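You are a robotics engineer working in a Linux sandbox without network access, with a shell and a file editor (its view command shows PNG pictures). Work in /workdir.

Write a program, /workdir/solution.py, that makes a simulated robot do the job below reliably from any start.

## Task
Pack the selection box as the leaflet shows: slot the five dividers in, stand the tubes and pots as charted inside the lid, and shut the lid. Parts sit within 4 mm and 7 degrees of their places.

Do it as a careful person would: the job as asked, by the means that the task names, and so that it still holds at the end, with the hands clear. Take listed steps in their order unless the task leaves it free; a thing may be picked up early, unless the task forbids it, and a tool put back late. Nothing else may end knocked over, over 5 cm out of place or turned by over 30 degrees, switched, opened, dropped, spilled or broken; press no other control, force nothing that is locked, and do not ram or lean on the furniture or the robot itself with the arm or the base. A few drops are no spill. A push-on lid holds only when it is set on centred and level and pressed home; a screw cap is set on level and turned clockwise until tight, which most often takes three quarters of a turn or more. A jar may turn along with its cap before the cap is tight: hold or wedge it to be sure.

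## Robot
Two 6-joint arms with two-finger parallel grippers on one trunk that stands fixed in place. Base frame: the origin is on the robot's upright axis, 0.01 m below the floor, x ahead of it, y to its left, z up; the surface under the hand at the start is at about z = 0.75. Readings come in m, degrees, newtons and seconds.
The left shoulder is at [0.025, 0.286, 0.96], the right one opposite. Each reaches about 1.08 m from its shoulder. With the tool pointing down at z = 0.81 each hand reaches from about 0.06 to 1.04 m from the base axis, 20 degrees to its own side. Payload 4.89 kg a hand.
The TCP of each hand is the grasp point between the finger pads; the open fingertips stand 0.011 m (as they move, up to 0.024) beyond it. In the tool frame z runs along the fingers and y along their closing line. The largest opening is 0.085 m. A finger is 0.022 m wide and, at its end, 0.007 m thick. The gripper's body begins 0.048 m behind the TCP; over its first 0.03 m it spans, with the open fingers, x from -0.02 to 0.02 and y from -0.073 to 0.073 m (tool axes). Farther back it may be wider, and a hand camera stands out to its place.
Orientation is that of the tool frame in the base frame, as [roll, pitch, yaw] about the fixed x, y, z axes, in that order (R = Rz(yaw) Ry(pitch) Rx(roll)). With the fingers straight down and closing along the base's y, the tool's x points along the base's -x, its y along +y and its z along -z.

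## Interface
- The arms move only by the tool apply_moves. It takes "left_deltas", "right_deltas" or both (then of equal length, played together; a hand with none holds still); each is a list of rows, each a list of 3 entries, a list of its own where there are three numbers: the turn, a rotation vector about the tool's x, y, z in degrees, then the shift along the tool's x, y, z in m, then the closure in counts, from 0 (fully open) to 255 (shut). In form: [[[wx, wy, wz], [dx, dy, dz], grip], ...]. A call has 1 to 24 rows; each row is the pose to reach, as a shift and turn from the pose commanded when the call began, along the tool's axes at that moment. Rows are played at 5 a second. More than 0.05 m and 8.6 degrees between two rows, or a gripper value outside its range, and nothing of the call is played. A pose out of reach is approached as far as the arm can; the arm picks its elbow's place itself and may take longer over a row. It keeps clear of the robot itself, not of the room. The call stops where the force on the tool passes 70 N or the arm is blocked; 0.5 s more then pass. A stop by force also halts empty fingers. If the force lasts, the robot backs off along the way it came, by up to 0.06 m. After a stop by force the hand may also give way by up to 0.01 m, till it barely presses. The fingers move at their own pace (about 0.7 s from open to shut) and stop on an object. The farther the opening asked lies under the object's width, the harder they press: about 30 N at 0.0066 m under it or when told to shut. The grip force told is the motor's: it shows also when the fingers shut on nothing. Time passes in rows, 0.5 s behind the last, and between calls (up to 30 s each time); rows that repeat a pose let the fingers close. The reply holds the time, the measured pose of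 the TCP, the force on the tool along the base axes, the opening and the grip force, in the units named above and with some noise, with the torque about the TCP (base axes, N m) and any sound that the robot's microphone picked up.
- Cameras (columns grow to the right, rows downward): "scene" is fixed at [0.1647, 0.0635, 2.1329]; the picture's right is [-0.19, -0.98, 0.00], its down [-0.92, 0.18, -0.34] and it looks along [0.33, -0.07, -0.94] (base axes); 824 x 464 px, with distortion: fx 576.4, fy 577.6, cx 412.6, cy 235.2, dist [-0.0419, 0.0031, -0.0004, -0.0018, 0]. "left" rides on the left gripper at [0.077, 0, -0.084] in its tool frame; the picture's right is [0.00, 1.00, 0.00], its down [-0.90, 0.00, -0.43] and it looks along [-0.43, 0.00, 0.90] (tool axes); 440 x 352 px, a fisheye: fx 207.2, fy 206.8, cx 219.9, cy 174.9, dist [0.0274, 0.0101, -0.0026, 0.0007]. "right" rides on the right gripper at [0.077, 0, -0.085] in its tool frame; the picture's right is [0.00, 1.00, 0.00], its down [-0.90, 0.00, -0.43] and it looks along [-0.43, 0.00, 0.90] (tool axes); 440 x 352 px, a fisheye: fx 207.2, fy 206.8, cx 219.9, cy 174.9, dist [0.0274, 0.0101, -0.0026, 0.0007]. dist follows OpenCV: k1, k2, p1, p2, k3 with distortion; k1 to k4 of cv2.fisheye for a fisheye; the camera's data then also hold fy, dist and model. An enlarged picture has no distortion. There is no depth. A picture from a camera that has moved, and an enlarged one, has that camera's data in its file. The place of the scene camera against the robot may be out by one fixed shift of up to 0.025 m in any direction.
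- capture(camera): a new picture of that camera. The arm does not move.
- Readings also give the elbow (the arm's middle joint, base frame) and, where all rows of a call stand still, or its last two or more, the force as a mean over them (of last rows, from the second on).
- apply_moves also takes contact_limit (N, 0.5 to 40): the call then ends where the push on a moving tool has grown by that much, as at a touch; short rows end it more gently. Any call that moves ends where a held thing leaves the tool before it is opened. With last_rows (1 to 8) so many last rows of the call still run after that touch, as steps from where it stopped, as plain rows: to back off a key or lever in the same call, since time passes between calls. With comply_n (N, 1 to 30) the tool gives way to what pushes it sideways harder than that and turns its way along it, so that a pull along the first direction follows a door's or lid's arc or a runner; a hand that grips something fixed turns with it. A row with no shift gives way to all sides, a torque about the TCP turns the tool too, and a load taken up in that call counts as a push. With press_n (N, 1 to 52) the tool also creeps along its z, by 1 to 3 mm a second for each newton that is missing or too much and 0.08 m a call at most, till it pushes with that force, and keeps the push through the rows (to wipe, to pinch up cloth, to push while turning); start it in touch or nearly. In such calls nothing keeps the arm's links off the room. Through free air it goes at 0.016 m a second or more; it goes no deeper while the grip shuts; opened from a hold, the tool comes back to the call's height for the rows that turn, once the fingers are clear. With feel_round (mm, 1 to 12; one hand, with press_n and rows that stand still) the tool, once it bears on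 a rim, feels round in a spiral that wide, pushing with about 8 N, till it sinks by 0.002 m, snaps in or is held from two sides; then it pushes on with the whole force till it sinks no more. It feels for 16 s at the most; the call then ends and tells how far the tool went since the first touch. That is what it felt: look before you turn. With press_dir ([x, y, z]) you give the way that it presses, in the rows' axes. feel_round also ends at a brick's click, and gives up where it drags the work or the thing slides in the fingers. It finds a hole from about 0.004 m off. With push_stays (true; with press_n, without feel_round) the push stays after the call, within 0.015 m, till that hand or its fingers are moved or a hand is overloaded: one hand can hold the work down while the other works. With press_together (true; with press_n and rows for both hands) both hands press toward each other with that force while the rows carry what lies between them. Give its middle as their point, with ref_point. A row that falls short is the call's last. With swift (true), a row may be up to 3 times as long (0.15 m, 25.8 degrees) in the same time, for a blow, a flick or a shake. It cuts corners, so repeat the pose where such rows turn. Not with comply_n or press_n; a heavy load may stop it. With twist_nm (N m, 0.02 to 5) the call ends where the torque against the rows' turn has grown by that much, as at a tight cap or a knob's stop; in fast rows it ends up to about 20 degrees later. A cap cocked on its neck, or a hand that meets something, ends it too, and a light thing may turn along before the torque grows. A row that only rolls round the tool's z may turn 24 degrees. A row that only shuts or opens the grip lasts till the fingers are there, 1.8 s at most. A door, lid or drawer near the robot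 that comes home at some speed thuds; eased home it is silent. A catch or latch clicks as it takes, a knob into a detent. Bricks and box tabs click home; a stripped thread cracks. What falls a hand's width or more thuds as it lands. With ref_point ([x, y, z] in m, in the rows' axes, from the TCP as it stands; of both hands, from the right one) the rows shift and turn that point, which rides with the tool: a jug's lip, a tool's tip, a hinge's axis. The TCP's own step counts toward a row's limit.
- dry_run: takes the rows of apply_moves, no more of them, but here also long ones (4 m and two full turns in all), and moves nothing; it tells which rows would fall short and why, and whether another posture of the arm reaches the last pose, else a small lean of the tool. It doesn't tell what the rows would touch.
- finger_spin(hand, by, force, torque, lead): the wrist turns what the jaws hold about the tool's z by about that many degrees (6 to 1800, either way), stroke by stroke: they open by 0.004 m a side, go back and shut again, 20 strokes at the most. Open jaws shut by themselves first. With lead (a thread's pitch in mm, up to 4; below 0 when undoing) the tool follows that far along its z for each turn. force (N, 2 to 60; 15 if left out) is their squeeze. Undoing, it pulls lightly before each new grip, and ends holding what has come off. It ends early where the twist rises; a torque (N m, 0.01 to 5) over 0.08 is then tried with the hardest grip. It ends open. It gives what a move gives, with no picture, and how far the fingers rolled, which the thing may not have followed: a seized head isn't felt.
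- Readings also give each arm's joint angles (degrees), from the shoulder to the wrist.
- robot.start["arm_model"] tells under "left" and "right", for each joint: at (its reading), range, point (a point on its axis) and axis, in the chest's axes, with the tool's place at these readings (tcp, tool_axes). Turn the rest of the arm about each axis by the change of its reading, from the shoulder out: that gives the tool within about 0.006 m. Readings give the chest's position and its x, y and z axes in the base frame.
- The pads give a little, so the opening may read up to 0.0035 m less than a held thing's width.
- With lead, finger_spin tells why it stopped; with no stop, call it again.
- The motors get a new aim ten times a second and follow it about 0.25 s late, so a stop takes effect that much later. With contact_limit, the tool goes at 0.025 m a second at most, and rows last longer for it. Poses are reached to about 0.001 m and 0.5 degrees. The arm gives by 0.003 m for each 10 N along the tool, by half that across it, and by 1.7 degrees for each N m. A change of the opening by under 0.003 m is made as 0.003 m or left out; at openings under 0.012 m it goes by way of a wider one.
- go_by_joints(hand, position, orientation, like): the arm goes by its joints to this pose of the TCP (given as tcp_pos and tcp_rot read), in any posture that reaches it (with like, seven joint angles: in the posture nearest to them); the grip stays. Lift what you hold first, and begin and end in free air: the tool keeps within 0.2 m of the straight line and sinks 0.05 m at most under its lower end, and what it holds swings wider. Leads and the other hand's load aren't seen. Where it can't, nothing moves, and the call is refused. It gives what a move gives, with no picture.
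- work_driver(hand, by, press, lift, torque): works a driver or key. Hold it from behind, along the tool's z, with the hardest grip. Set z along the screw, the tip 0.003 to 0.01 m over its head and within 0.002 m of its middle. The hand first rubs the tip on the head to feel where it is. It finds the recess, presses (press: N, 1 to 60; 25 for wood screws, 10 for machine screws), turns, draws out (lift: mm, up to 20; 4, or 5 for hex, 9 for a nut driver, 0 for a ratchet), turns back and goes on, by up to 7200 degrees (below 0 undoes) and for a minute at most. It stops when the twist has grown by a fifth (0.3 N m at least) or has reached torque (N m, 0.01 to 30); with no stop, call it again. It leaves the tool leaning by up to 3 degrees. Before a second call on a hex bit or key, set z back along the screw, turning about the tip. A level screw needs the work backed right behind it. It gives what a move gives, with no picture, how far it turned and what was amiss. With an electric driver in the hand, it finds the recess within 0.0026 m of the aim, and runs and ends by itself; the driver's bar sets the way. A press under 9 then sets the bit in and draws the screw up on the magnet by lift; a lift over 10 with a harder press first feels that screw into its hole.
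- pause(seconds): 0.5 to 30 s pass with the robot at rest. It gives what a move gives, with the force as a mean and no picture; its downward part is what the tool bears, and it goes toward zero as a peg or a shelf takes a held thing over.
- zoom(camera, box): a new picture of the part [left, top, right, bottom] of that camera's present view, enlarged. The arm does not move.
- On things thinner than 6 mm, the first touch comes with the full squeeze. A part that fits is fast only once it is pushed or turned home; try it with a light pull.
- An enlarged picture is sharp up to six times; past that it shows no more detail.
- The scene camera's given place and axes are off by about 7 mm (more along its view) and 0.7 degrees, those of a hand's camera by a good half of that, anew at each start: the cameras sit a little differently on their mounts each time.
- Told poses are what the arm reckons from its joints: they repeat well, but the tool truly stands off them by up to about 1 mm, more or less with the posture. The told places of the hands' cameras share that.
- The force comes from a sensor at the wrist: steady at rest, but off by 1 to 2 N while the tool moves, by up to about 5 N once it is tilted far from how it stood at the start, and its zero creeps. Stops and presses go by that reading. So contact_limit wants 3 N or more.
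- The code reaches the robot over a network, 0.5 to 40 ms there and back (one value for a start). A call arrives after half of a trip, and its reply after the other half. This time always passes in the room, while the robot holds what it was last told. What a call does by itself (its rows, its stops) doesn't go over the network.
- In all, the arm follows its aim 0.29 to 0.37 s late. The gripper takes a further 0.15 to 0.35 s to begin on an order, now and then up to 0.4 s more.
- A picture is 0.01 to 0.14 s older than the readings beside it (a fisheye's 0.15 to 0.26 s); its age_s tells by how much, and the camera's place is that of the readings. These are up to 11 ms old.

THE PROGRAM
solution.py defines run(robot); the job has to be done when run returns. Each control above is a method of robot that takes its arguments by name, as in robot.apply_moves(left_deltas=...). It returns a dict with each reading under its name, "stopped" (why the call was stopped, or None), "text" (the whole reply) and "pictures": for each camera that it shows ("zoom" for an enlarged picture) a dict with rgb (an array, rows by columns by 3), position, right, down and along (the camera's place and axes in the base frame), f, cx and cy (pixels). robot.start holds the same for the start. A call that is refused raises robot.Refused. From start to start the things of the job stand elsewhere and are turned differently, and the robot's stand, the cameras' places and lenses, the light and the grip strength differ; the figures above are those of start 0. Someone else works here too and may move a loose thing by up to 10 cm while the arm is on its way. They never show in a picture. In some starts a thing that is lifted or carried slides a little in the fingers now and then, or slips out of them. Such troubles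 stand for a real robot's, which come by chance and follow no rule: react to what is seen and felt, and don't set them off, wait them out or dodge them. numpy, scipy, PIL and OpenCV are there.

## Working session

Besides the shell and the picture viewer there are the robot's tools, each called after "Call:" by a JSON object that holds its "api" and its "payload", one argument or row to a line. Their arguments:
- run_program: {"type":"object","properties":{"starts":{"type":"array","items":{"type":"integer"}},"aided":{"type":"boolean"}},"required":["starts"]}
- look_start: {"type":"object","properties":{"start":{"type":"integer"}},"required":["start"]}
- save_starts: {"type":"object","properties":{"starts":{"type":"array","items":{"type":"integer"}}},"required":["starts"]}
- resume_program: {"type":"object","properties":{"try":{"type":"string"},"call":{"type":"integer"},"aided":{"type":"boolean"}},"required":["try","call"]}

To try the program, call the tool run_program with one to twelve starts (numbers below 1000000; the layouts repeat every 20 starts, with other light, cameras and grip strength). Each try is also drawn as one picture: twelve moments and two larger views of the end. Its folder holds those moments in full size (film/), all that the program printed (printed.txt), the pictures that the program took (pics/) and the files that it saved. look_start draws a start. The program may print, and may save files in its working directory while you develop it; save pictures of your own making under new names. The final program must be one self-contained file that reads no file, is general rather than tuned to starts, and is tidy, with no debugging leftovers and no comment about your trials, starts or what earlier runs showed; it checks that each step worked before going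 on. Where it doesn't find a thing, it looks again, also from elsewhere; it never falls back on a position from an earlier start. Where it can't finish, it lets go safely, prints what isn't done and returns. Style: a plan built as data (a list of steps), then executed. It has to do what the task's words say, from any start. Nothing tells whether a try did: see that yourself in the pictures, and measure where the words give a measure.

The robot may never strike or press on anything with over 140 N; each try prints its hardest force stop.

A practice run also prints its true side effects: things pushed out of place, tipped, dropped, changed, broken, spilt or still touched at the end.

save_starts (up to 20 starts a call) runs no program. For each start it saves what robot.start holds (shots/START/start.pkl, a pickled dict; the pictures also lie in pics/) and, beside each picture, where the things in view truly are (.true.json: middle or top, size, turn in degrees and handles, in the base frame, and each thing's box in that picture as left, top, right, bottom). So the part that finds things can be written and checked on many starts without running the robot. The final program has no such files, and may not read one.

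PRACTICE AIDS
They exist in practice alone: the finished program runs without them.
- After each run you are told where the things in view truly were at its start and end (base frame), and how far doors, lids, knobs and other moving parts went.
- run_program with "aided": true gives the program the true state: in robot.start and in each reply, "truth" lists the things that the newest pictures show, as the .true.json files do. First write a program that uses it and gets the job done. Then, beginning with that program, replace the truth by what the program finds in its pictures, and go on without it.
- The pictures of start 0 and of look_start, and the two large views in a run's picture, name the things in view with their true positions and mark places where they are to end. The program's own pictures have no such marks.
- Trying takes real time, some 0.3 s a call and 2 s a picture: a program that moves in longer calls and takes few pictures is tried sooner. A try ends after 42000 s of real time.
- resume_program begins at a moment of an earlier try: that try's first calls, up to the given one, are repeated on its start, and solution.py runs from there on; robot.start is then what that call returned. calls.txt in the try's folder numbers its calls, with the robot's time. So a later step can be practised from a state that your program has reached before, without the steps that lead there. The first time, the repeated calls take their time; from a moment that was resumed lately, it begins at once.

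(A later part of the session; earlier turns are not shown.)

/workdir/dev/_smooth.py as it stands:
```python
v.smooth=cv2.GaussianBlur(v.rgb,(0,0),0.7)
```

```bash
cd /workdir && cat src/40_parts.py; grep -n "def spot" -A32 src/20_vision.py
```

```text
# ---------------------------------------------------------------- parts

@dataclass
class Grasp:
    tool: np.ndarray        # the tool's pose in the part's frame
    width: float
    openings: tuple         # to come down with, the roomiest first
    release: float
    cost: float = 0.0
    squeeze: float = 0.008
    graze: float = 0.0      # how early the fingertips may meet what the part lies on
    askew: float = 0.0      # how far the part leans between the fingers till they shut and right it

    def before_shutting(self):
        pivot = shift(z=fingertip(self.width) - 0.0065)
        return replace(self, tool=self.tool @ pivot @ turn("x", self.askew) @ inverse(pivot))


def pinch(x, z, tilt, width):
    """The tool's pose in a part's frame with the fingertips' lowest corner at height z."""
    drop = 0.0075 * abs(math.sin(math.radians(tilt))) + 0.0035 * (1 - math.cos(math.radians(tilt)))
    return shift(x, 0, z + drop) @ pointing(0, tilt) @ shift(z=-fingertip(width))


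class Part:
    """Something to be packed. Its pose is None as long as it is not known."""
    pose, last_seen, place, packed, height = None, None, None, False, 0.0
    blocked = ()        # pairs of its pose and a tool's pose that something unknown kept the hand from

    def lose(self, pose):
        self.pose, self.last_seen, self.packed = None, pose[:3, 3].copy(), False

    @property
    def fallen(self):
        return self.pose is not None and slope(self.pose[:3, 2]) > 10

    @property
    def middle(self):
        return shift(z=self.height / 2)

    def barred(self, pose, tool):
        """Whether a hand that came in much this way to the part at this pose has been blocked."""
        return any(distance(at, pose) < 0.006 and abs((low * (pose @ tool))[:3, :3].sum(0)).min() > 0.9
                   for at, low in self.blocked)

    def squared(self, pose, axis):
        """The pose turned about the part's middle till one of its axes is plumb."""
        normal = pose[:3, axis] * math.copysign(1, pose[2, axis])
        swing = unit(np.cross(normal, UP)) * slope(normal)
        return nudge(np.r_[(pose @ self.middle)[:3, 3], swing]) @ frame(pose[:3, :3]) @ inverse(self.middle)


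class Divider(Part):
    height, yaws, colour_test = DIVIDER_HEIGHT, (0, 180), staticmethod(is_card)

    def __init__(self, name, half):
        self.name, self.half = name, half
        faces = (-CARD / 2, CARD / 2)
        corners = np.vstack([lattice((-half, half), faces, (0.004, self.height)),
                             lattice((0.002 - half, half - 0.002), faces, [0])])
        self.shapes = [Shape(corners, (is_pale, is_card))]
        along = np.linspace(0.002 - half, half - 0.002, 15 + int(100 * half))
        self.balls = balls(lattice(along, [0], (0.002, self.height - 0.002)), 0.0015)
        step = 2 * half / len(along)
        self.skin = np.array(
            [(x, y, z, 0, np.sign(y) * step * 0.007, 0) for x in along for y in faces
             for z in (0.0015, 0.009, 0.019, 0.0265)]
            + [(x, 0, z, 0, 0, way * step * CARD) for x in along for z, way in ((0, -1), (self.height, 1))])
        if half == LONG_HALF:
            self.notches = lattice(PITCH * np.arange(-1.5, 2), [0], np.arange(0.018, 0.027, 0.001))
        else:
            self.notches = lattice([0], [0], np.arange(0.002, 0.011, 0.001))

    def solid(self):
        return Solid(self.pose, (-self.half, -CARD / 2, 0), (self.half, CARD / 2, self.height))

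    def flipped(self, pose):
        return pose @ self.middle @ turn("x", 180) @ inverse(self.middle)

    def grasps(self):
        """By its faces from above, beside the notches, best with one end under the camera."""
        offsets = (0, -0.045) if self.half == LONG_HALF else (-0.021, 0.021)
        return [Grasp(pinch(x, 0.013, tilt, CARD), CARD, (0.022,), 0.013, 30 * abs(self.half + x - 0.07))
                for x in offsets for tilt in (0, 7, -7, 14, -14, 22, -22, 30, -30)]

    def odd_grasps(self):
        """By its faces from any side, or lightly by its long edges: for one that has fallen."""
        end = self.half - 0.015
        offsets = np.linspace(-end, end, 7 if self.half == LONG_HALF else 5)
        faces = [pinch(x, 0.015, tilt, CARD) for x in offsets for tilt in (0, 30, -30, 55, -55)]
        faces += [self.middle @ turn("y", 90) @ pinch(0, end, tilt, CARD) for tilt in (0, 20, -20)]
        grasps = [Grasp(tool, CARD, (0.022, 0.013), 0.022) for tool in faces]
        grasps += [Grasp(pinch(x, 0.015, tilt, CARD), CARD, (0.022,), 0.022, abs(lean) / 10, askew=lean)
                   for x in offsets for tilt in (0, 20, -20) for lean in (20, -20, 42, -42)]
        for roll, x, tilt in itertools.product((0, 20, -20), offsets, (0, 20, -20, 40, -40)):
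            width, depth = abs(turn("z", roll)[:2, :2]) @ (self.height, CARD)
            tool = self.middle @ turn("x", 90 + roll) @ pinch(x, -0.0027 - depth / 2, tilt, width)
            grasps.append(Grasp(tool, width, (0.042, 0.035), 0.038, 0.5 + abs(roll) / 10, 0.0045, 0.0055))
        return [replace(grasp, tool=flip @ grasp.tool)
                for grasp in grasps for flip in (np.eye(4), self.flipped(turn("z", 180)))]

    def attitudes(self):
        """The ways to leave it on the bench, the better kind first: flat, or about to fall flat."""
        flat = [shift(z=CARD / 2) @ turn("x", 90) @ inverse(self.middle)]
        leaning = [shift(z=0.0125) @ turn("x", roll) @ inverse(self.middle) for roll in (35, 145)]
        return [[turn("z", yaw) @ pose for yaw in range(0, 360, 45) for pose in flat + leaning]]

    def confirm(self, views, pose, screens):
        """Its pose as its edges and notches show it, near the one given; or None."""
        fit = max((fit_outline(views, self.shapes, guess, (0.002,) * 3 + (4,) * 3, 0.003, screens, guess @ self.middle)
                   for guess in (pose, self.flipped(pose))), key=lambda one: self.notched(views, one.pose))
        dbg('confirm', fit.share, fit.count)
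        if fit.share <= 0.4:
            return None
        lies_flat = np.ptp(apply(fit.pose, self.balls[:, :3])[:, 2]) < 0.003
        return self.squared(fit.pose, 1) if lies_flat else fit.pose

    def notched(self, views, pose):
        """How clearly the views show notches where the pose has them."""
        def contrast(view, x):
            left, middle, right = (view.colours(apply(pose @ shift(x + aside), self.notches))[0]
                                   for aside in (-0.007, 0, 0.007))
            return np.minimum(norm(middle - left), norm(middle - right)).mean()
        return sum(max(contrast(view, x) for x in np.linspace(-0.0024, 0.0024, 7))
                   * abs(unit(view.eye - pose[:3, 3]) @ pose[:3, 1]) for view in views)


class Sweet(Part):
    """A tube or a pot; its frame's origin is in the middle of its foot."""
    yaws = range(0, 360, 15)

    def __init__(self, kind, colour):
        self.name, self.kind, self.colour_test = f"{colour} {kind}", kind, IS_COLOUR[colour]
        self.radius, self.height = r, h = (0.0145, 0.044) if kind == "tube" else (0.0163, 0.0426)
        cap = [circle(r, h - 0.0075), circle(r - 0.0002, h - 0.0005), circle(r - 0.0007, h)]
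        tests = (self.colour_test,)
        if kind == "tube":
            body = Solid(np.eye(4), (-r, -r, 0), (r, r, h + 0.0007))
            self.shapes = [Shape(np.vstack(cap + [circle(0.0125, 0.004)]), tests, (0, 0.035)),
                           Shape(circle(0.009, h), (is_pale,), screen=body)]
            bands = [(0.0125, z, 0.0078, 0) for z in (0.007, 0.015, 0.023, 0.031)] + [(0.012, h, 0, 0.0055)]
        else:
            self.shapes = [Shape(np.vstack(cap + [circle(0.0135, 0)]), tests, (0.0015, 0.034))]
            bands = [(0.0133 + 0.07 * z, z, 0.006, 0) for z in (0.002, 0.0095, 0.028, 0.033)]
            bands += [(0.0125, h, 0, 0.008), (0.004, h, 0, 0.008), (0.01, 0, 0, -0.009)]
        bands += [(r, h - 0.006, 0.004, 0), (r, h - 0.0015, 0.004, 0)]
        self.skin = np.vstack([np.c_[circle(radius, z, 16), circle(wall, top, 16) * radius * math.pi / 8]
                               for radius, z, wall, top in bands])
        self.balls = np.vstack([balls(circle(r - 0.003, z, 8), 0.003) for z in (0.003, h / 2, h - 0.003)])

    def solid(self):
        r = self.radius
        return Solid(self.pose, (-r, -r, 0), (r, r, self.height), r)

    def grasp(self, tool, width, cost=0.0):
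        return Grasp(tool, width, (width + 0.026, width + 0.012, width + 0.006), width + 0.006, cost)

    def grasps(self):
        """By its cap, so that in the box the fingers stay over the dividers."""
        width = 2 * self.radius
        return [self.grasp(pinch(0.003 * np.sign(tilt), DIVIDER_HEIGHT + 0.003, tilt, width), width)
                for tilt in (0, 8, -8, 16, -16, 24, -24)]

    def odd_grasps(self):
        """Aslant by its cap or its body, or by its ends: for one that lies, or stands far off."""
        def across(z, tilt, width, turned=0):
            axes = shift(z=z) @ turn("x", turned) @ pointing(0, tilt)
            return axes @ shift(z=0.004 - fingertip(width)), width
        by_cap = itertools.product((24, 32, 39, 46, 53, 60, 75, 90), (1, -1))
        by_foot = itertools.product((0.003, 0.016), (100, 120, 135, 150), (1, -1))
        return ([self.grasp(*across(0.033, side * tilt, 2 * self.radius)) for tilt, side in by_cap]
                + [self.grasp(*across(z, side * tilt, self.radius + 0.0135), 1) for z, tilt, side in by_foot]
                + [self.grasp(*across(self.height / 2, 0, self.height, turned), 1) for turned in (90, -90)])

    def attitudes(self):
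        """The ways to leave it on the bench, the better kind first: standing, or lying."""
        lying = shift(z=self.radius) @ turn("y", 90) @ inverse(self.middle)
        return [[np.eye(4)], [turn("z", yaw) @ lying for yaw in range(0, 360, 90)]]

    def confirm(self, views, pose, screens):
        """The pose if the cap's edge shows there, or the nearest one on end if that fits as well; or None."""
        fit = fit_outline(views, self.shapes[:1], pose, (0.001,) * 3 + (0,) * 3, 0.002, screens)
        if abs(pose[2, 2]) > 0.8:
            on_end = fit_outline(views, self.shapes[:1], self.squared(pose, 2), (0.003,) * 3 + (0,) * 3, 0.006, screens)
            dbg('on_end', fit.count, on_end.count)
            if on_end.count > 0.9 * fit.count:
                pose, fit = on_end.pose, on_end
        dbg('confirm', fit.share, fit.count)
        return pose if fit.share > 0.25 else None


def cap_candidates(view, height):
    """Places at which the view shows something like a cap: (kind, colour, point)."""
    step = 0.0015
    coarse = bench_grid(height, 0.02).reshape(-1, 3)
    shown = coarse[view.frames(coarse)]
    if len(shown) < 2:
        return
    low, high = shown.min(0) - 0.03, shown.max(0) + 0.03
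    grid = bench_grid(height, step, (low[0], high[0]), (low[1], high[1]))
    colours = view.colours(grid)
    radii = norm(bench_grid(0, 1, (-17, 18), (-17, 18))) * step

    def fill(mask, inner, outer):
        ring = (radii >= inner) & (radii <= outer)
        return cv2.filter2D(mask.astype(np.float32), -1, ring / ring.sum())

    pale = fill(is_pale(colours), 0, 0.006)
    for colour, test in IS_COLOUR.items():
        mask = test(colours)
        spill = fill(mask, 0.019, 0.025)
        for kind, score, least in (("pot", fill(mask, 0, 0.0145), 0.88),
                                   ("tube", np.minimum(fill(mask, 0.0102, 0.0135), pale), 0.65)):
            count, labels = cv2.connectedComponents(((score > least) & (spill < 0.5)).astype(np.uint8))
            for label in range(1, count):
                blob = labels == label
                yield kind, colour, grid[blob][(score - spill)[blob].argmax()]
281:def spot(views, pattern, table, yaws):
282-    """The pose on the bench at which a pattern of colour patches matches best, and its score.
283-
284-    A pattern lists (colour test, height, patches), each patch as (x0, x1, y0, y1, weight).
285-    """
286-    step, size = 0.004, 60
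287-    maps = []
288-    for test, height, _ in pattern:
289-        grid = bench_grid(table + height, step)
290-        colours = [view.colours(grid) for view in views]
291-        hits = [test(c) for c in colours]
292-        looks = sum((hit | (c.max(-1) > 60)).astype(np.float32) for hit, c in zip(hits, colours))
293-        maps.append(sum(hit.astype(np.float32) for hit in hits) / np.maximum(looks, 1))
294-    around = bench_grid(0, 1, (-size, size + 1), (-size, size + 1)) * step
295-    best = (-np.inf, None)
296-    for yaw in yaws:
297-        x, y, _ = np.moveaxis(apply(turn("z", -yaw), around), -1, 0)
298-        score = 0
299-        for image, (_, _, patches) in zip(maps, pattern):
300-            masks = [((x >= x0) & (x <= x1) & (y >= y0) & (y <= y1), w) for x0, x1, y0, y1, w in patches]
301-            kernel = sum(w * mask / mask.sum() for mask, w in masks)
302-            score = score + cv2.filter2D(image, -1, kernel, borderType=cv2.BORDER_CONSTANT)
303-        if score.max() > best[0]:
304-            x, y, _ = grid[np.unravel_index(score.argmax(), score.shape)]
305-            best = (float(score.max()), shift(x, y, table) @ turn("z", yaw))
306-    return best[1], best[0]
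307-
308-
309-def island(half_x, half_y, border):
310-    """Patches that score 1 for a rectangle of a colour with none of it around."""
311-    ratio = half_x * half_y / ((half_x + border) * (half_y + border) - half_x * half_y)
312-    return [(-half_x, half_x, -half_y, half_y, 1 + ratio),
313-            (-half_x - border, half_x + border, -half_y - border, half_y + border, -1 - ratio)]
```

```bash
cd /workdir && sed -n 1,280p src/20_vision.py; sed -n 314,330p src/20_vision.py
```

```text
# ---------------------------------------------------------------- vision

def tint(hue, spread, least, most=1.0):
    """A test for colours near a hue whose saturation lies between two bounds."""
    def test(rgb):
        h, s, v = np.moveaxis(cv2.cvtColor(rgb.astype(np.float32), cv2.COLOR_RGB2HSV), -1, 0)
        return (abs(wrap(h - hue)) <= spread) & (s >= least) & (s <= most) & (v > 18)
    return test


def is_pale(rgb):
    return tint(0, 180, 0.0, 0.3)(rgb) & (rgb[..., 1] > 45)


is_plum = tint(323, 24, 0.2)
is_wood = tint(31, 13, 0.34, 0.8)
is_card = tint(43, 20, 0.06, 0.34)
is_mint = tint(135, 35, 0.08, 0.4)
IS_COLOUR = {"red": tint(0, 12, 0.36), "orange": tint(24, 12, 0.45), "yellow": tint(50, 12, 0.45),
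             "green": tint(112, 22, 0.33), "purple": tint(274, 22, 0.3)}


@dataclass
class Shape:
    """A convex body that passes colour tests."""
    corners: np.ndarray
    tests: tuple
    blank: tuple = (0.0, 0.0)       # between these heights it shows no clean edge
    screen: Solid = None            # nor behind this solid, which is given in the body's frame


class View:
    """A white-balanced picture with its camera's pose and the balls of the hand in front of it."""

    def __init__(self, picture, gains, screen=np.zeros((0, 4))):
        self.rgb = (picture["rgb"] * gains).astype(np.float32)
        self.smooth = cv2.GaussianBlur(self.rgb, (0, 0), 0.7)
        axes = np.c_[picture["right"], picture["down"], picture["along"]]
        self.pose = frame(Rotation.from_matrix(axes).as_matrix(), picture["position"])
        self.screen = screen
        self.focal = np.array([picture["f"], picture.get("fy", picture["f"])])
        self.centre = np.array([picture["cx"], picture["cy"]])
        self.model, self.dist = picture.get("model"), picture.get("dist")

    @property
    def eye(self):
        return self.pose[:3, 3]

    def whiten(self, points):
        """Rebalances the colours so that the points are grey; returns the gains used."""
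        grey = self.colours(points)[0] + 1
        gains = np.median(grey.mean(1, keepdims=True) / grey, axis=0)
        self.rgb, self.smooth = self.rgb * gains, self.smooth * gains
        return gains

    def rays(self):
        """The unit ray through each pixel of an enlarged picture."""
        rows, columns = np.indices(self.rgb.shape[:2])
        flat = (np.stack([columns, rows], -1) - self.centre) / self.focal
        return unit(np.dstack([flat, np.ones(rows.shape)])) @ self.pose[:3, :3].T

    def pixels(self, local):
        """Where points given in the camera's frame fall in the picture."""
        if self.model == "fisheye":
            t = np.arctan2(norm(local[..., :2]), local[..., 2])
            bent = t * np.polyval([*self.dist[::-1], 1], t * t)
            return unit(local[..., :2]) * bent[..., None] * self.focal + self.centre
        flat = local[..., :2] / np.maximum(local[..., 2:], 1e-3)
        if self.model == "radial":
            flat = flat * (1 + self.dist[0] * np.minimum(norm(flat), 1.5) ** 2)[..., None]
        return flat * self.focal + self.centre

    def project(self, points):
        return self.pixels(apply(inverse(self.pose), points))

    def frames(self, points):
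        uv = self.project(points)
        return ((uv > 4) & (uv < np.array(self.rgb.shape[1::-1]) - 5)).all(-1)

    def sees(self, points, solids=()):
        points = np.asarray(points, float)
        seen = self.frames(points)
        for solid in solids:
            seen &= ~solid.hides(self.eye, points)
        rays, centres = points - self.eye, self.screen[:, :3] - self.eye
        along = np.clip(unit(rays) @ centres.T, 0, norm(rays)[:, None])
        off = norm(centres) ** 2 - 2 * along * (unit(rays) @ centres.T) + along ** 2
        return seen & (off > (self.screen[:, 3] + 0.0015) ** 2).all(1)

    def at(self, uv, image=None):
        uv = np.clip(uv, -1e4, 1e4).astype(np.float32)
        return cv2.remap(self.smooth if image is None else image, uv[..., 0], uv[..., 1],
                         cv2.INTER_LINEAR)

    def colours(self, points):
        """The colours at a grid of points (a plain list counts as one row)."""
        uv = self.project(points)
        return self.at(uv if uv.ndim == 3 else uv[None])

    def edges(self, uv, normals, tests, reach):
        """How far along each normal the colour last passes one of the tests, and where it does so."""
        steps = np.arange(-reach - 6.0, reach + 7)
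        line = uv[:, None] + steps[:, None] * normals[:, None]
        aside = (normals[:, ::-1] * [1, -1])[:, None]
        sharp, soft = (sum(self.at(line + k * aside, image) for k in (-1.5, 0, 1.5)) / 3
                       for image in (self.rgb, self.smooth))
        behind, ranks = np.array([[1, 1, 1, 0, 0, 0, 0, 0, 0]]) / 3, []
        for member in (test(soft).astype(np.float32) for test in tests):
            other = (1 - member) * (soft.max(-1) > 10)
            ends = np.minimum(cv2.filter2D(member, -1, behind), cv2.filter2D(other, -1, behind[:, ::-1]))
            beyond = np.clip(np.cumsum(member[:, ::-1], 1)[:, ::-1] - 2, 0, 2)
            ranks.append((ends > 0.9) + 0.1 * (cv2.filter2D(member, -1, np.array([[1.0, 0, -1]])) - beyond))
        rank = np.max([rank - 0.15 * k for k, rank in enumerate(ranks)], 0) - 0.1 * abs(steps) / reach
        rows, best = np.arange(len(uv)), rank[:, 6:-6].argmax(1) + 6
        change = norm(np.diff(sharp, axis=1) * [0.55, 0.75, 0.35])
        near = best[:, None] + np.arange(-2, 2)
        peak = near[rows, change[rows[:, None], near].argmax(1)]
        a, b, c = (np.log(change[rows, peak + k] + 2) for k in (-1, 0, 1))
        fine = np.clip(0.5 * (a - c) / np.minimum(a - 2 * b + c, -1e-3), -1, 1)
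        return steps[peak] + 0.5 + fine, rank[rows, best] > 0.5

    def outline(self, pose, shape, solids):
        """Visible points of a shape's outline (in its own frame), their pixels and normals."""
        local = apply(inverse(self.pose) @ pose, shape.corners)
        flat = local[:, :2] / np.maximum(local[:, 2:], 1e-3)
        hull = cv2.convexHull((flat * 1000).astype(np.float32), returnPoints=False)[:, 0]
        ring = shape.corners[np.r_[hull, hull[0]]]
        lengths = norm(np.diff(flat[np.r_[hull, hull[0]]], axis=0))
        run = np.r_[0, np.cumsum(np.maximum(lengths, np.minimum(8 * lengths, lengths.mean() / 2)))]
        marks = (np.arange(160) + 0.5) * run[-1] / 160
        points, ahead = (np.array([np.interp(marks + d, run, axis) for axis in ring.T]).T
                         for d in (0, 1e-5))
        seen = self.sees(apply(pose, points), solids)
        seen &= (points[:, 2] <= shape.blank[0]) | (points[:, 2] >= shape.blank[1])
        if shape.screen:
            seen &= ~shape.screen.hides(apply(inverse(pose), self.eye), points)
        uv = self.project(apply(pose, points))
        normals = unit(self.project(apply(pose, ahead)) - uv)[:, ::-1] * [1, -1]
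        return points[seen], uv[seen], normals[seen]


def white_gains(rgb):
    """Gains that turn the grey bench and walls neutral."""
    pixels = cv2.blur(rgb, (5, 5)).astype(np.float32)
    gains = np.ones(3)
    for most in (0.2, 0.1):
        grey = pixels[tint(0, 180, 0, most)(pixels * gains) & (pixels[..., 1] > 75)]
        if len(grey):
            gains = np.median(grey.mean(1, keepdims=True) / grey, axis=0)
    return gains


@dataclass
class Fit:
    pose: np.ndarray
    share: float        # the part of the visible outline on which the picture has an edge
    count: int          # the number of such points
    remount: np.ndarray


def fit_outline(views, shapes, pose, freedom, reach, solids=(), about=None, mount_freedom=(0,) * 6):
    """Moves a model, and the camera's mount if that is free, till its outline meets the edges.

    freedom is the expected error along and round the axes of the frame 'about', or else the model's
    own (0 where fixed), and reach is how far off the edges are sought.
    """
    about = pose if about is None else about
    model = np.linalg.solve(about, pose)
    spread = np.r_[freedom, mount_freedom].astype(float)
    free = np.flatnonzero(spread)
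    cameras = {view: view.pose for view in views}

    def unpack(x):
        full = np.zeros(12)
        full[free] = x * spread[free]
        return about @ nudge(full[:6]) @ model, nudge(full[6:])

    def misses(x):
        placed, mounted = unpack(x)
        return np.concatenate([
            ((view.pixels(apply(inverse(cameras[view] @ mounted) @ placed, points)) - uv) * normals).sum(1)
            for view, points, uv, normals in found])

    x = np.zeros(len(free))
    for part_of_reach in (1, 0.5, 0.15, 0):
        placed, mounted = unpack(x)
        found, sought = [], 0
        for view, shape in itertools.product(views, shapes):
            view.pose = cameras[view] @ mounted
            points, uv, normals = view.outline(placed, shape, solids)
            if len(points):
                scale = view.focal[0] / distance(view.pose, placed)
                offsets, ok = view.edges(uv, normals, shape.tests, int(part_of_reach * reach * scale) + 3)
                found.append((view, points[ok], (uv + offsets[:, None] * normals)[ok], normals[ok]))
                sought += len(points)
        if sum(len(entry[1]) for entry in found) < 12:
            return Fit(pose, 0.0, 0, np.eye(4))
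        soft = 0.6 + 0.2 * part_of_reach * reach * scale

        def costs(x):
            miss = misses(x) / soft
            return np.r_[0.5 * np.sign(miss) * np.sqrt(np.log1p(miss ** 2)), x]
        x = least_squares(costs, x, max_nfev=25).x
    good = int((abs(misses(x)) < max(1.2, 0.0005 * scale)).sum())
    placed, mounted = unpack(x)
    return Fit(placed, good / sought, good, mounted)


class Silhouette:
    """Where a view matches a part's colour, but for the known solids that may look alike."""

    def __init__(self, view, match, table, solids, alike):
        self.view, rays = view, view.rays()
        self.range = np.min([solid.entry(view.eye, rays) for solid in solids], 0)
        known = np.isfinite(np.min([solid.entry(view.eye, rays) for solid in alike], 0))
        self.scale = view.focal[0] / (view.eye[2] - table)
        hand = np.zeros(known.shape, np.uint8)
        for *centre, radius in view.screen[apply(inverse(view.pose), view.screen[:, :3])[:, 2] > 0.03]:
            size = 1.3 * radius * view.focal[0] / norm(centre - view.eye)
            cv2.circle(hand, view.project(centre).astype(int).tolist(), int(size), 1, -1)
        match = match.astype(np.uint8)
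        strange = match * (1 - cv2.dilate(known.astype(np.uint8), self.disc(0.002)))
        solidly = cv2.morphologyEx(strange, cv2.MORPH_CLOSE, self.disc(0.008))
        too_big = cv2.dilate(cv2.erode(solidly, self.disc(0.05)), self.disc(0.07))
        self.mask = strange * (1 - too_big)
        self.votes = (self.mask - (1.0 - match) * (1 - hand)).astype(np.float32)

    def disc(self, width):
        return cv2.getStructuringElement(cv2.MORPH_ELLIPSE, (int(width * self.scale) | 1,) * 2)

    def patches(self, height, least):
        """The middles, taken to be at that height, of the patches larger than 'least'."""
        merged = cv2.morphologyEx(cv2.medianBlur(self.mask, 3), cv2.MORPH_CLOSE, self.disc(0.014))
        _, _, sizes, middles = cv2.connectedComponentsWithStats(merged)
        columns, rows = middles[1:][sizes[1:, cv2.CC_STAT_AREA] > least * self.scale ** 2].astype(int).T
        rays = self.view.rays()[rows, columns]
        return self.view.eye + rays * (height - self.view.eye[2]) / rays[:, 2:]

    def support(self, poses, skin, blur):
        """For each pose of a skin, the area that it shows on the colour less that off it."""
        turned = np.swapaxes(poses[:, :3, :3], 1, 2)
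        points = skin[:, :3] @ turned + poses[:, None, :3, 3]
        facing = np.maximum((skin[:, 3:] @ turned * unit(self.view.eye - points)).sum(-1), 0)
        uv = self.view.project(points)
        shown = norm(points - self.view.eye) < self.view.at(uv, np.minimum(self.range, 9)) + 0.006
        votes = self.view.at(uv, cv2.GaussianBlur(self.votes, (0, 0), blur * self.scale))
        return (facing * shown * votes).sum(1)


def match_silhouettes(silhouettes, skin, guesses, floor):
    """Breeds guessed poses of a skin till one fills the silhouettes; returns it with its support.

    A skin's rows are points of the coloured surface with their normals, as long as their areas.
    """
    chance, middle = np.random.default_rng(0), skin[:, :3].mean(0)
    poses = guesses[:, None]
    for size, families in zip(np.geomspace(0.006, 0.0004, 24), np.geomspace(60, 3, 24).astype(int)):
        flat = poses.reshape(-1, 4, 4)
        sunk = np.maximum(floor - (skin[:, :3] @ flat[:, 2, :3].T + flat[:, 2, 3]).min(0), 0)
        support = sum(one.support(flat, skin, size / 3 + 0.0004) for one in silhouettes) - 0.1 * sunk
        support = support.reshape(poses.shape[:2])
        order = np.argsort(-support.max(1))[:families]
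        best = poses[order, support[order].argmax(1)]
        steps = chance.normal(size=(families, 24, 6)) * size * (chance.random((families, 24, 6)) < 0.5)
        steps[:, 0] = 0
        levers = np.hypot(*(np.roll(np.ptp(skin[:, :3], axis=0), k) for k in (1, 2))) / 2
        changes = np.tile(np.eye(4), (families, 24, 1, 1))
        turns = Rotation.from_rotvec((steps[..., 3:] / levers).reshape(-1, 3)).as_matrix()
        changes[..., :3, :3], changes[..., :3, 3] = turns.reshape(families, 24, 3, 3), steps[..., :3]
        poses = best[:, None] @ shift(*middle) @ changes @ shift(*-middle)
    return best[0], float(support.max()) / len(silhouettes)


def bench_grid(z, step, xs=WORK_X, ys=WORK_Y):
    x, y = np.meshgrid(np.arange(*xs, step), np.arange(*ys, step))
    return np.stack([x, y, np.full_like(x, z)], -1)




BOX_PATTERN = [(is_plum, 0.02, island(BOX_X, BOX_Y, 0.03)),
               (is_mint, 0.118, [(-0.11, 0.11, 0.086, 0.103, 0.3), (-0.11, 0.11, -0.103, -0.086, -0.3)])]
HOLDER_PATTERN = [(is_wood, HOLDER_TOP, island(HOLDER_HALF, HOLDER_HALF, 0.025))]
LEAFLET_PATTERN = [
    (is_mint, 0.064, [(0.026, 0.044, y - 0.036, y + 0.036, 0.2) for y in (0.051, -0.051, -0.153)]
     + [(x, x + 0.012, -0.19, 0.09, -0.3) for x in (-0.016, 0.074)]),
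    (is_plum, 0.152, [(0.075, 0.093, y - 0.036, y + 0.036, 0.15) for y in (0.155, 0.051, -0.051, -0.153)]
     + [(0.03, 0.045, -0.19, 0.19, -0.4)])]
# A wall seen at a glancing angle mirrors the bench, so its foot is screened off as if by an eave.
BOX_SHAPE = Shape(lattice((-BOX_X, BOX_X), (-BOX_Y, BOX_Y), (0, BOX_TOP)), (is_plum,),
                  screen=Solid(np.eye(4), (-0.124, -0.054, 0.026), (0.124, 0.054, 0.027)))
LID_SHAPE = Shape(lattice((-BOX_X, BOX_X), (-2 * BOX_Y, 0), (0, LID_DEPTH)), (is_mint,))
HOLDER_SHAPE = Shape(lattice(*[(-HOLDER_HALF, HOLDER_HALF)] * 2, (0, HOLDER_TOP - 0.0008)), (is_wood,))
```

```bash
cd /workdir && cat dev/t14.py dev/t13.py; python3 dev/t14.py runs/041_start199/locate240.pkl runs/041_start199/locate415.pkl; grep -E "^\[(21[0-9]|2[2-7][0-9])\]" runs/041_start199/log.txt | grep -v cand | cut -c1-170
```

```text
import sys; sys.path[:0]=['dev','.']
from t11 import *
rows=[]
for f in sys.argv[1:]:
    p,V,part,D=load(f); o=[]
    for v in V:
        s=p.silhouette(v,part); im=np.clip(v.rgb,0,255).astype(np.uint8); m=im.copy(); m[s.mask>0]=(0,255,0)
        o+=[cv2.resize(x,(213,213),interpolation=cv2.INTER_AREA) for x in (im,m)]
    rows.append(np.hstack(o))
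cv2.imwrite('/tmp/m.png',np.vstack(rows)[...,::-1])
import sys,pickle,glob; sys.path[:0]=['dev','.']
from sol import *
import sol
for f in sorted(sum((glob.glob(a) for a in sys.argv[1:]),[])):
    g=pickle.load(open(f,'rb'))
    class R: start=pickle.load(open('shots/0/start.pkl','rb'))
    p=Packer(R()); p.box,p.holder,p.leaflet,p.table=g['box'],g['holder'],g['leaflet'],g['table']
    for x,a in zip(p.parts,g['poses']): x.pose=a
    part=p.parts[g['part']]; views=[]
    for d in g['views']:
        v=View.__new__(View); v.__dict__.update(d); v.rgb=v.rgb.astype(np.float32); v.smooth=cv2.GaussianBlur(v.rgb,(0,0),SM) if 0 else None; views.append(v)
        exec(open('dev/_smooth.py').read())
    w=part.name.split(); T=[t for tt in g['truth'][-3:] for t in tt or [] if w[0] in t['name'] and w[1] in t['name']]
    def true_off(part,pose):
        if not T or pose is None: return None
        off=[(apply(inverse(pose),t['centre'])-(0,0,part.height/2))*1e3 for t in T]; k=int(np.argmin([norm(o) for o in off]))
        return '%s t%s'%(np.round(off[k],1),T[k].get('tilt'))
    sol.true_off=true_off; out=[]
    sol.dbg=lambda *a:out.append(' '.join('%.3g'%x if isinstance(x,float) else str(x) for x in a if str(x) not in('TRUE','LOCATE')))
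    pose=p.pose_in(views,part,g['near'])
    print(f[5:-4].replace('start','').replace('locate',''),' | '.join(out),'=>',None if pose is None else round(slope(pose[:3,2]),1),true_off(part,pose),flush=True)
[213] gripped False 0.0003358 0.0288 23.5
[216]    ! apply_moves stopped in row 7 (left hand): the held thing left the tool; the commanded pose is now the  {'heard': 'thud, thud'}
[216] FAIL fill cell 2 of the back row the purple tube slipped out of the fingers
[230] patch purple tube [ 0.7235 -0.2078]
[240] LOCATE purple tube 94.89 64.14 TRUE [  9.7   3.7 -26.3] tilt 89
[277] FAIL fill cell 2 of the back row not to be seen: purple tube
```

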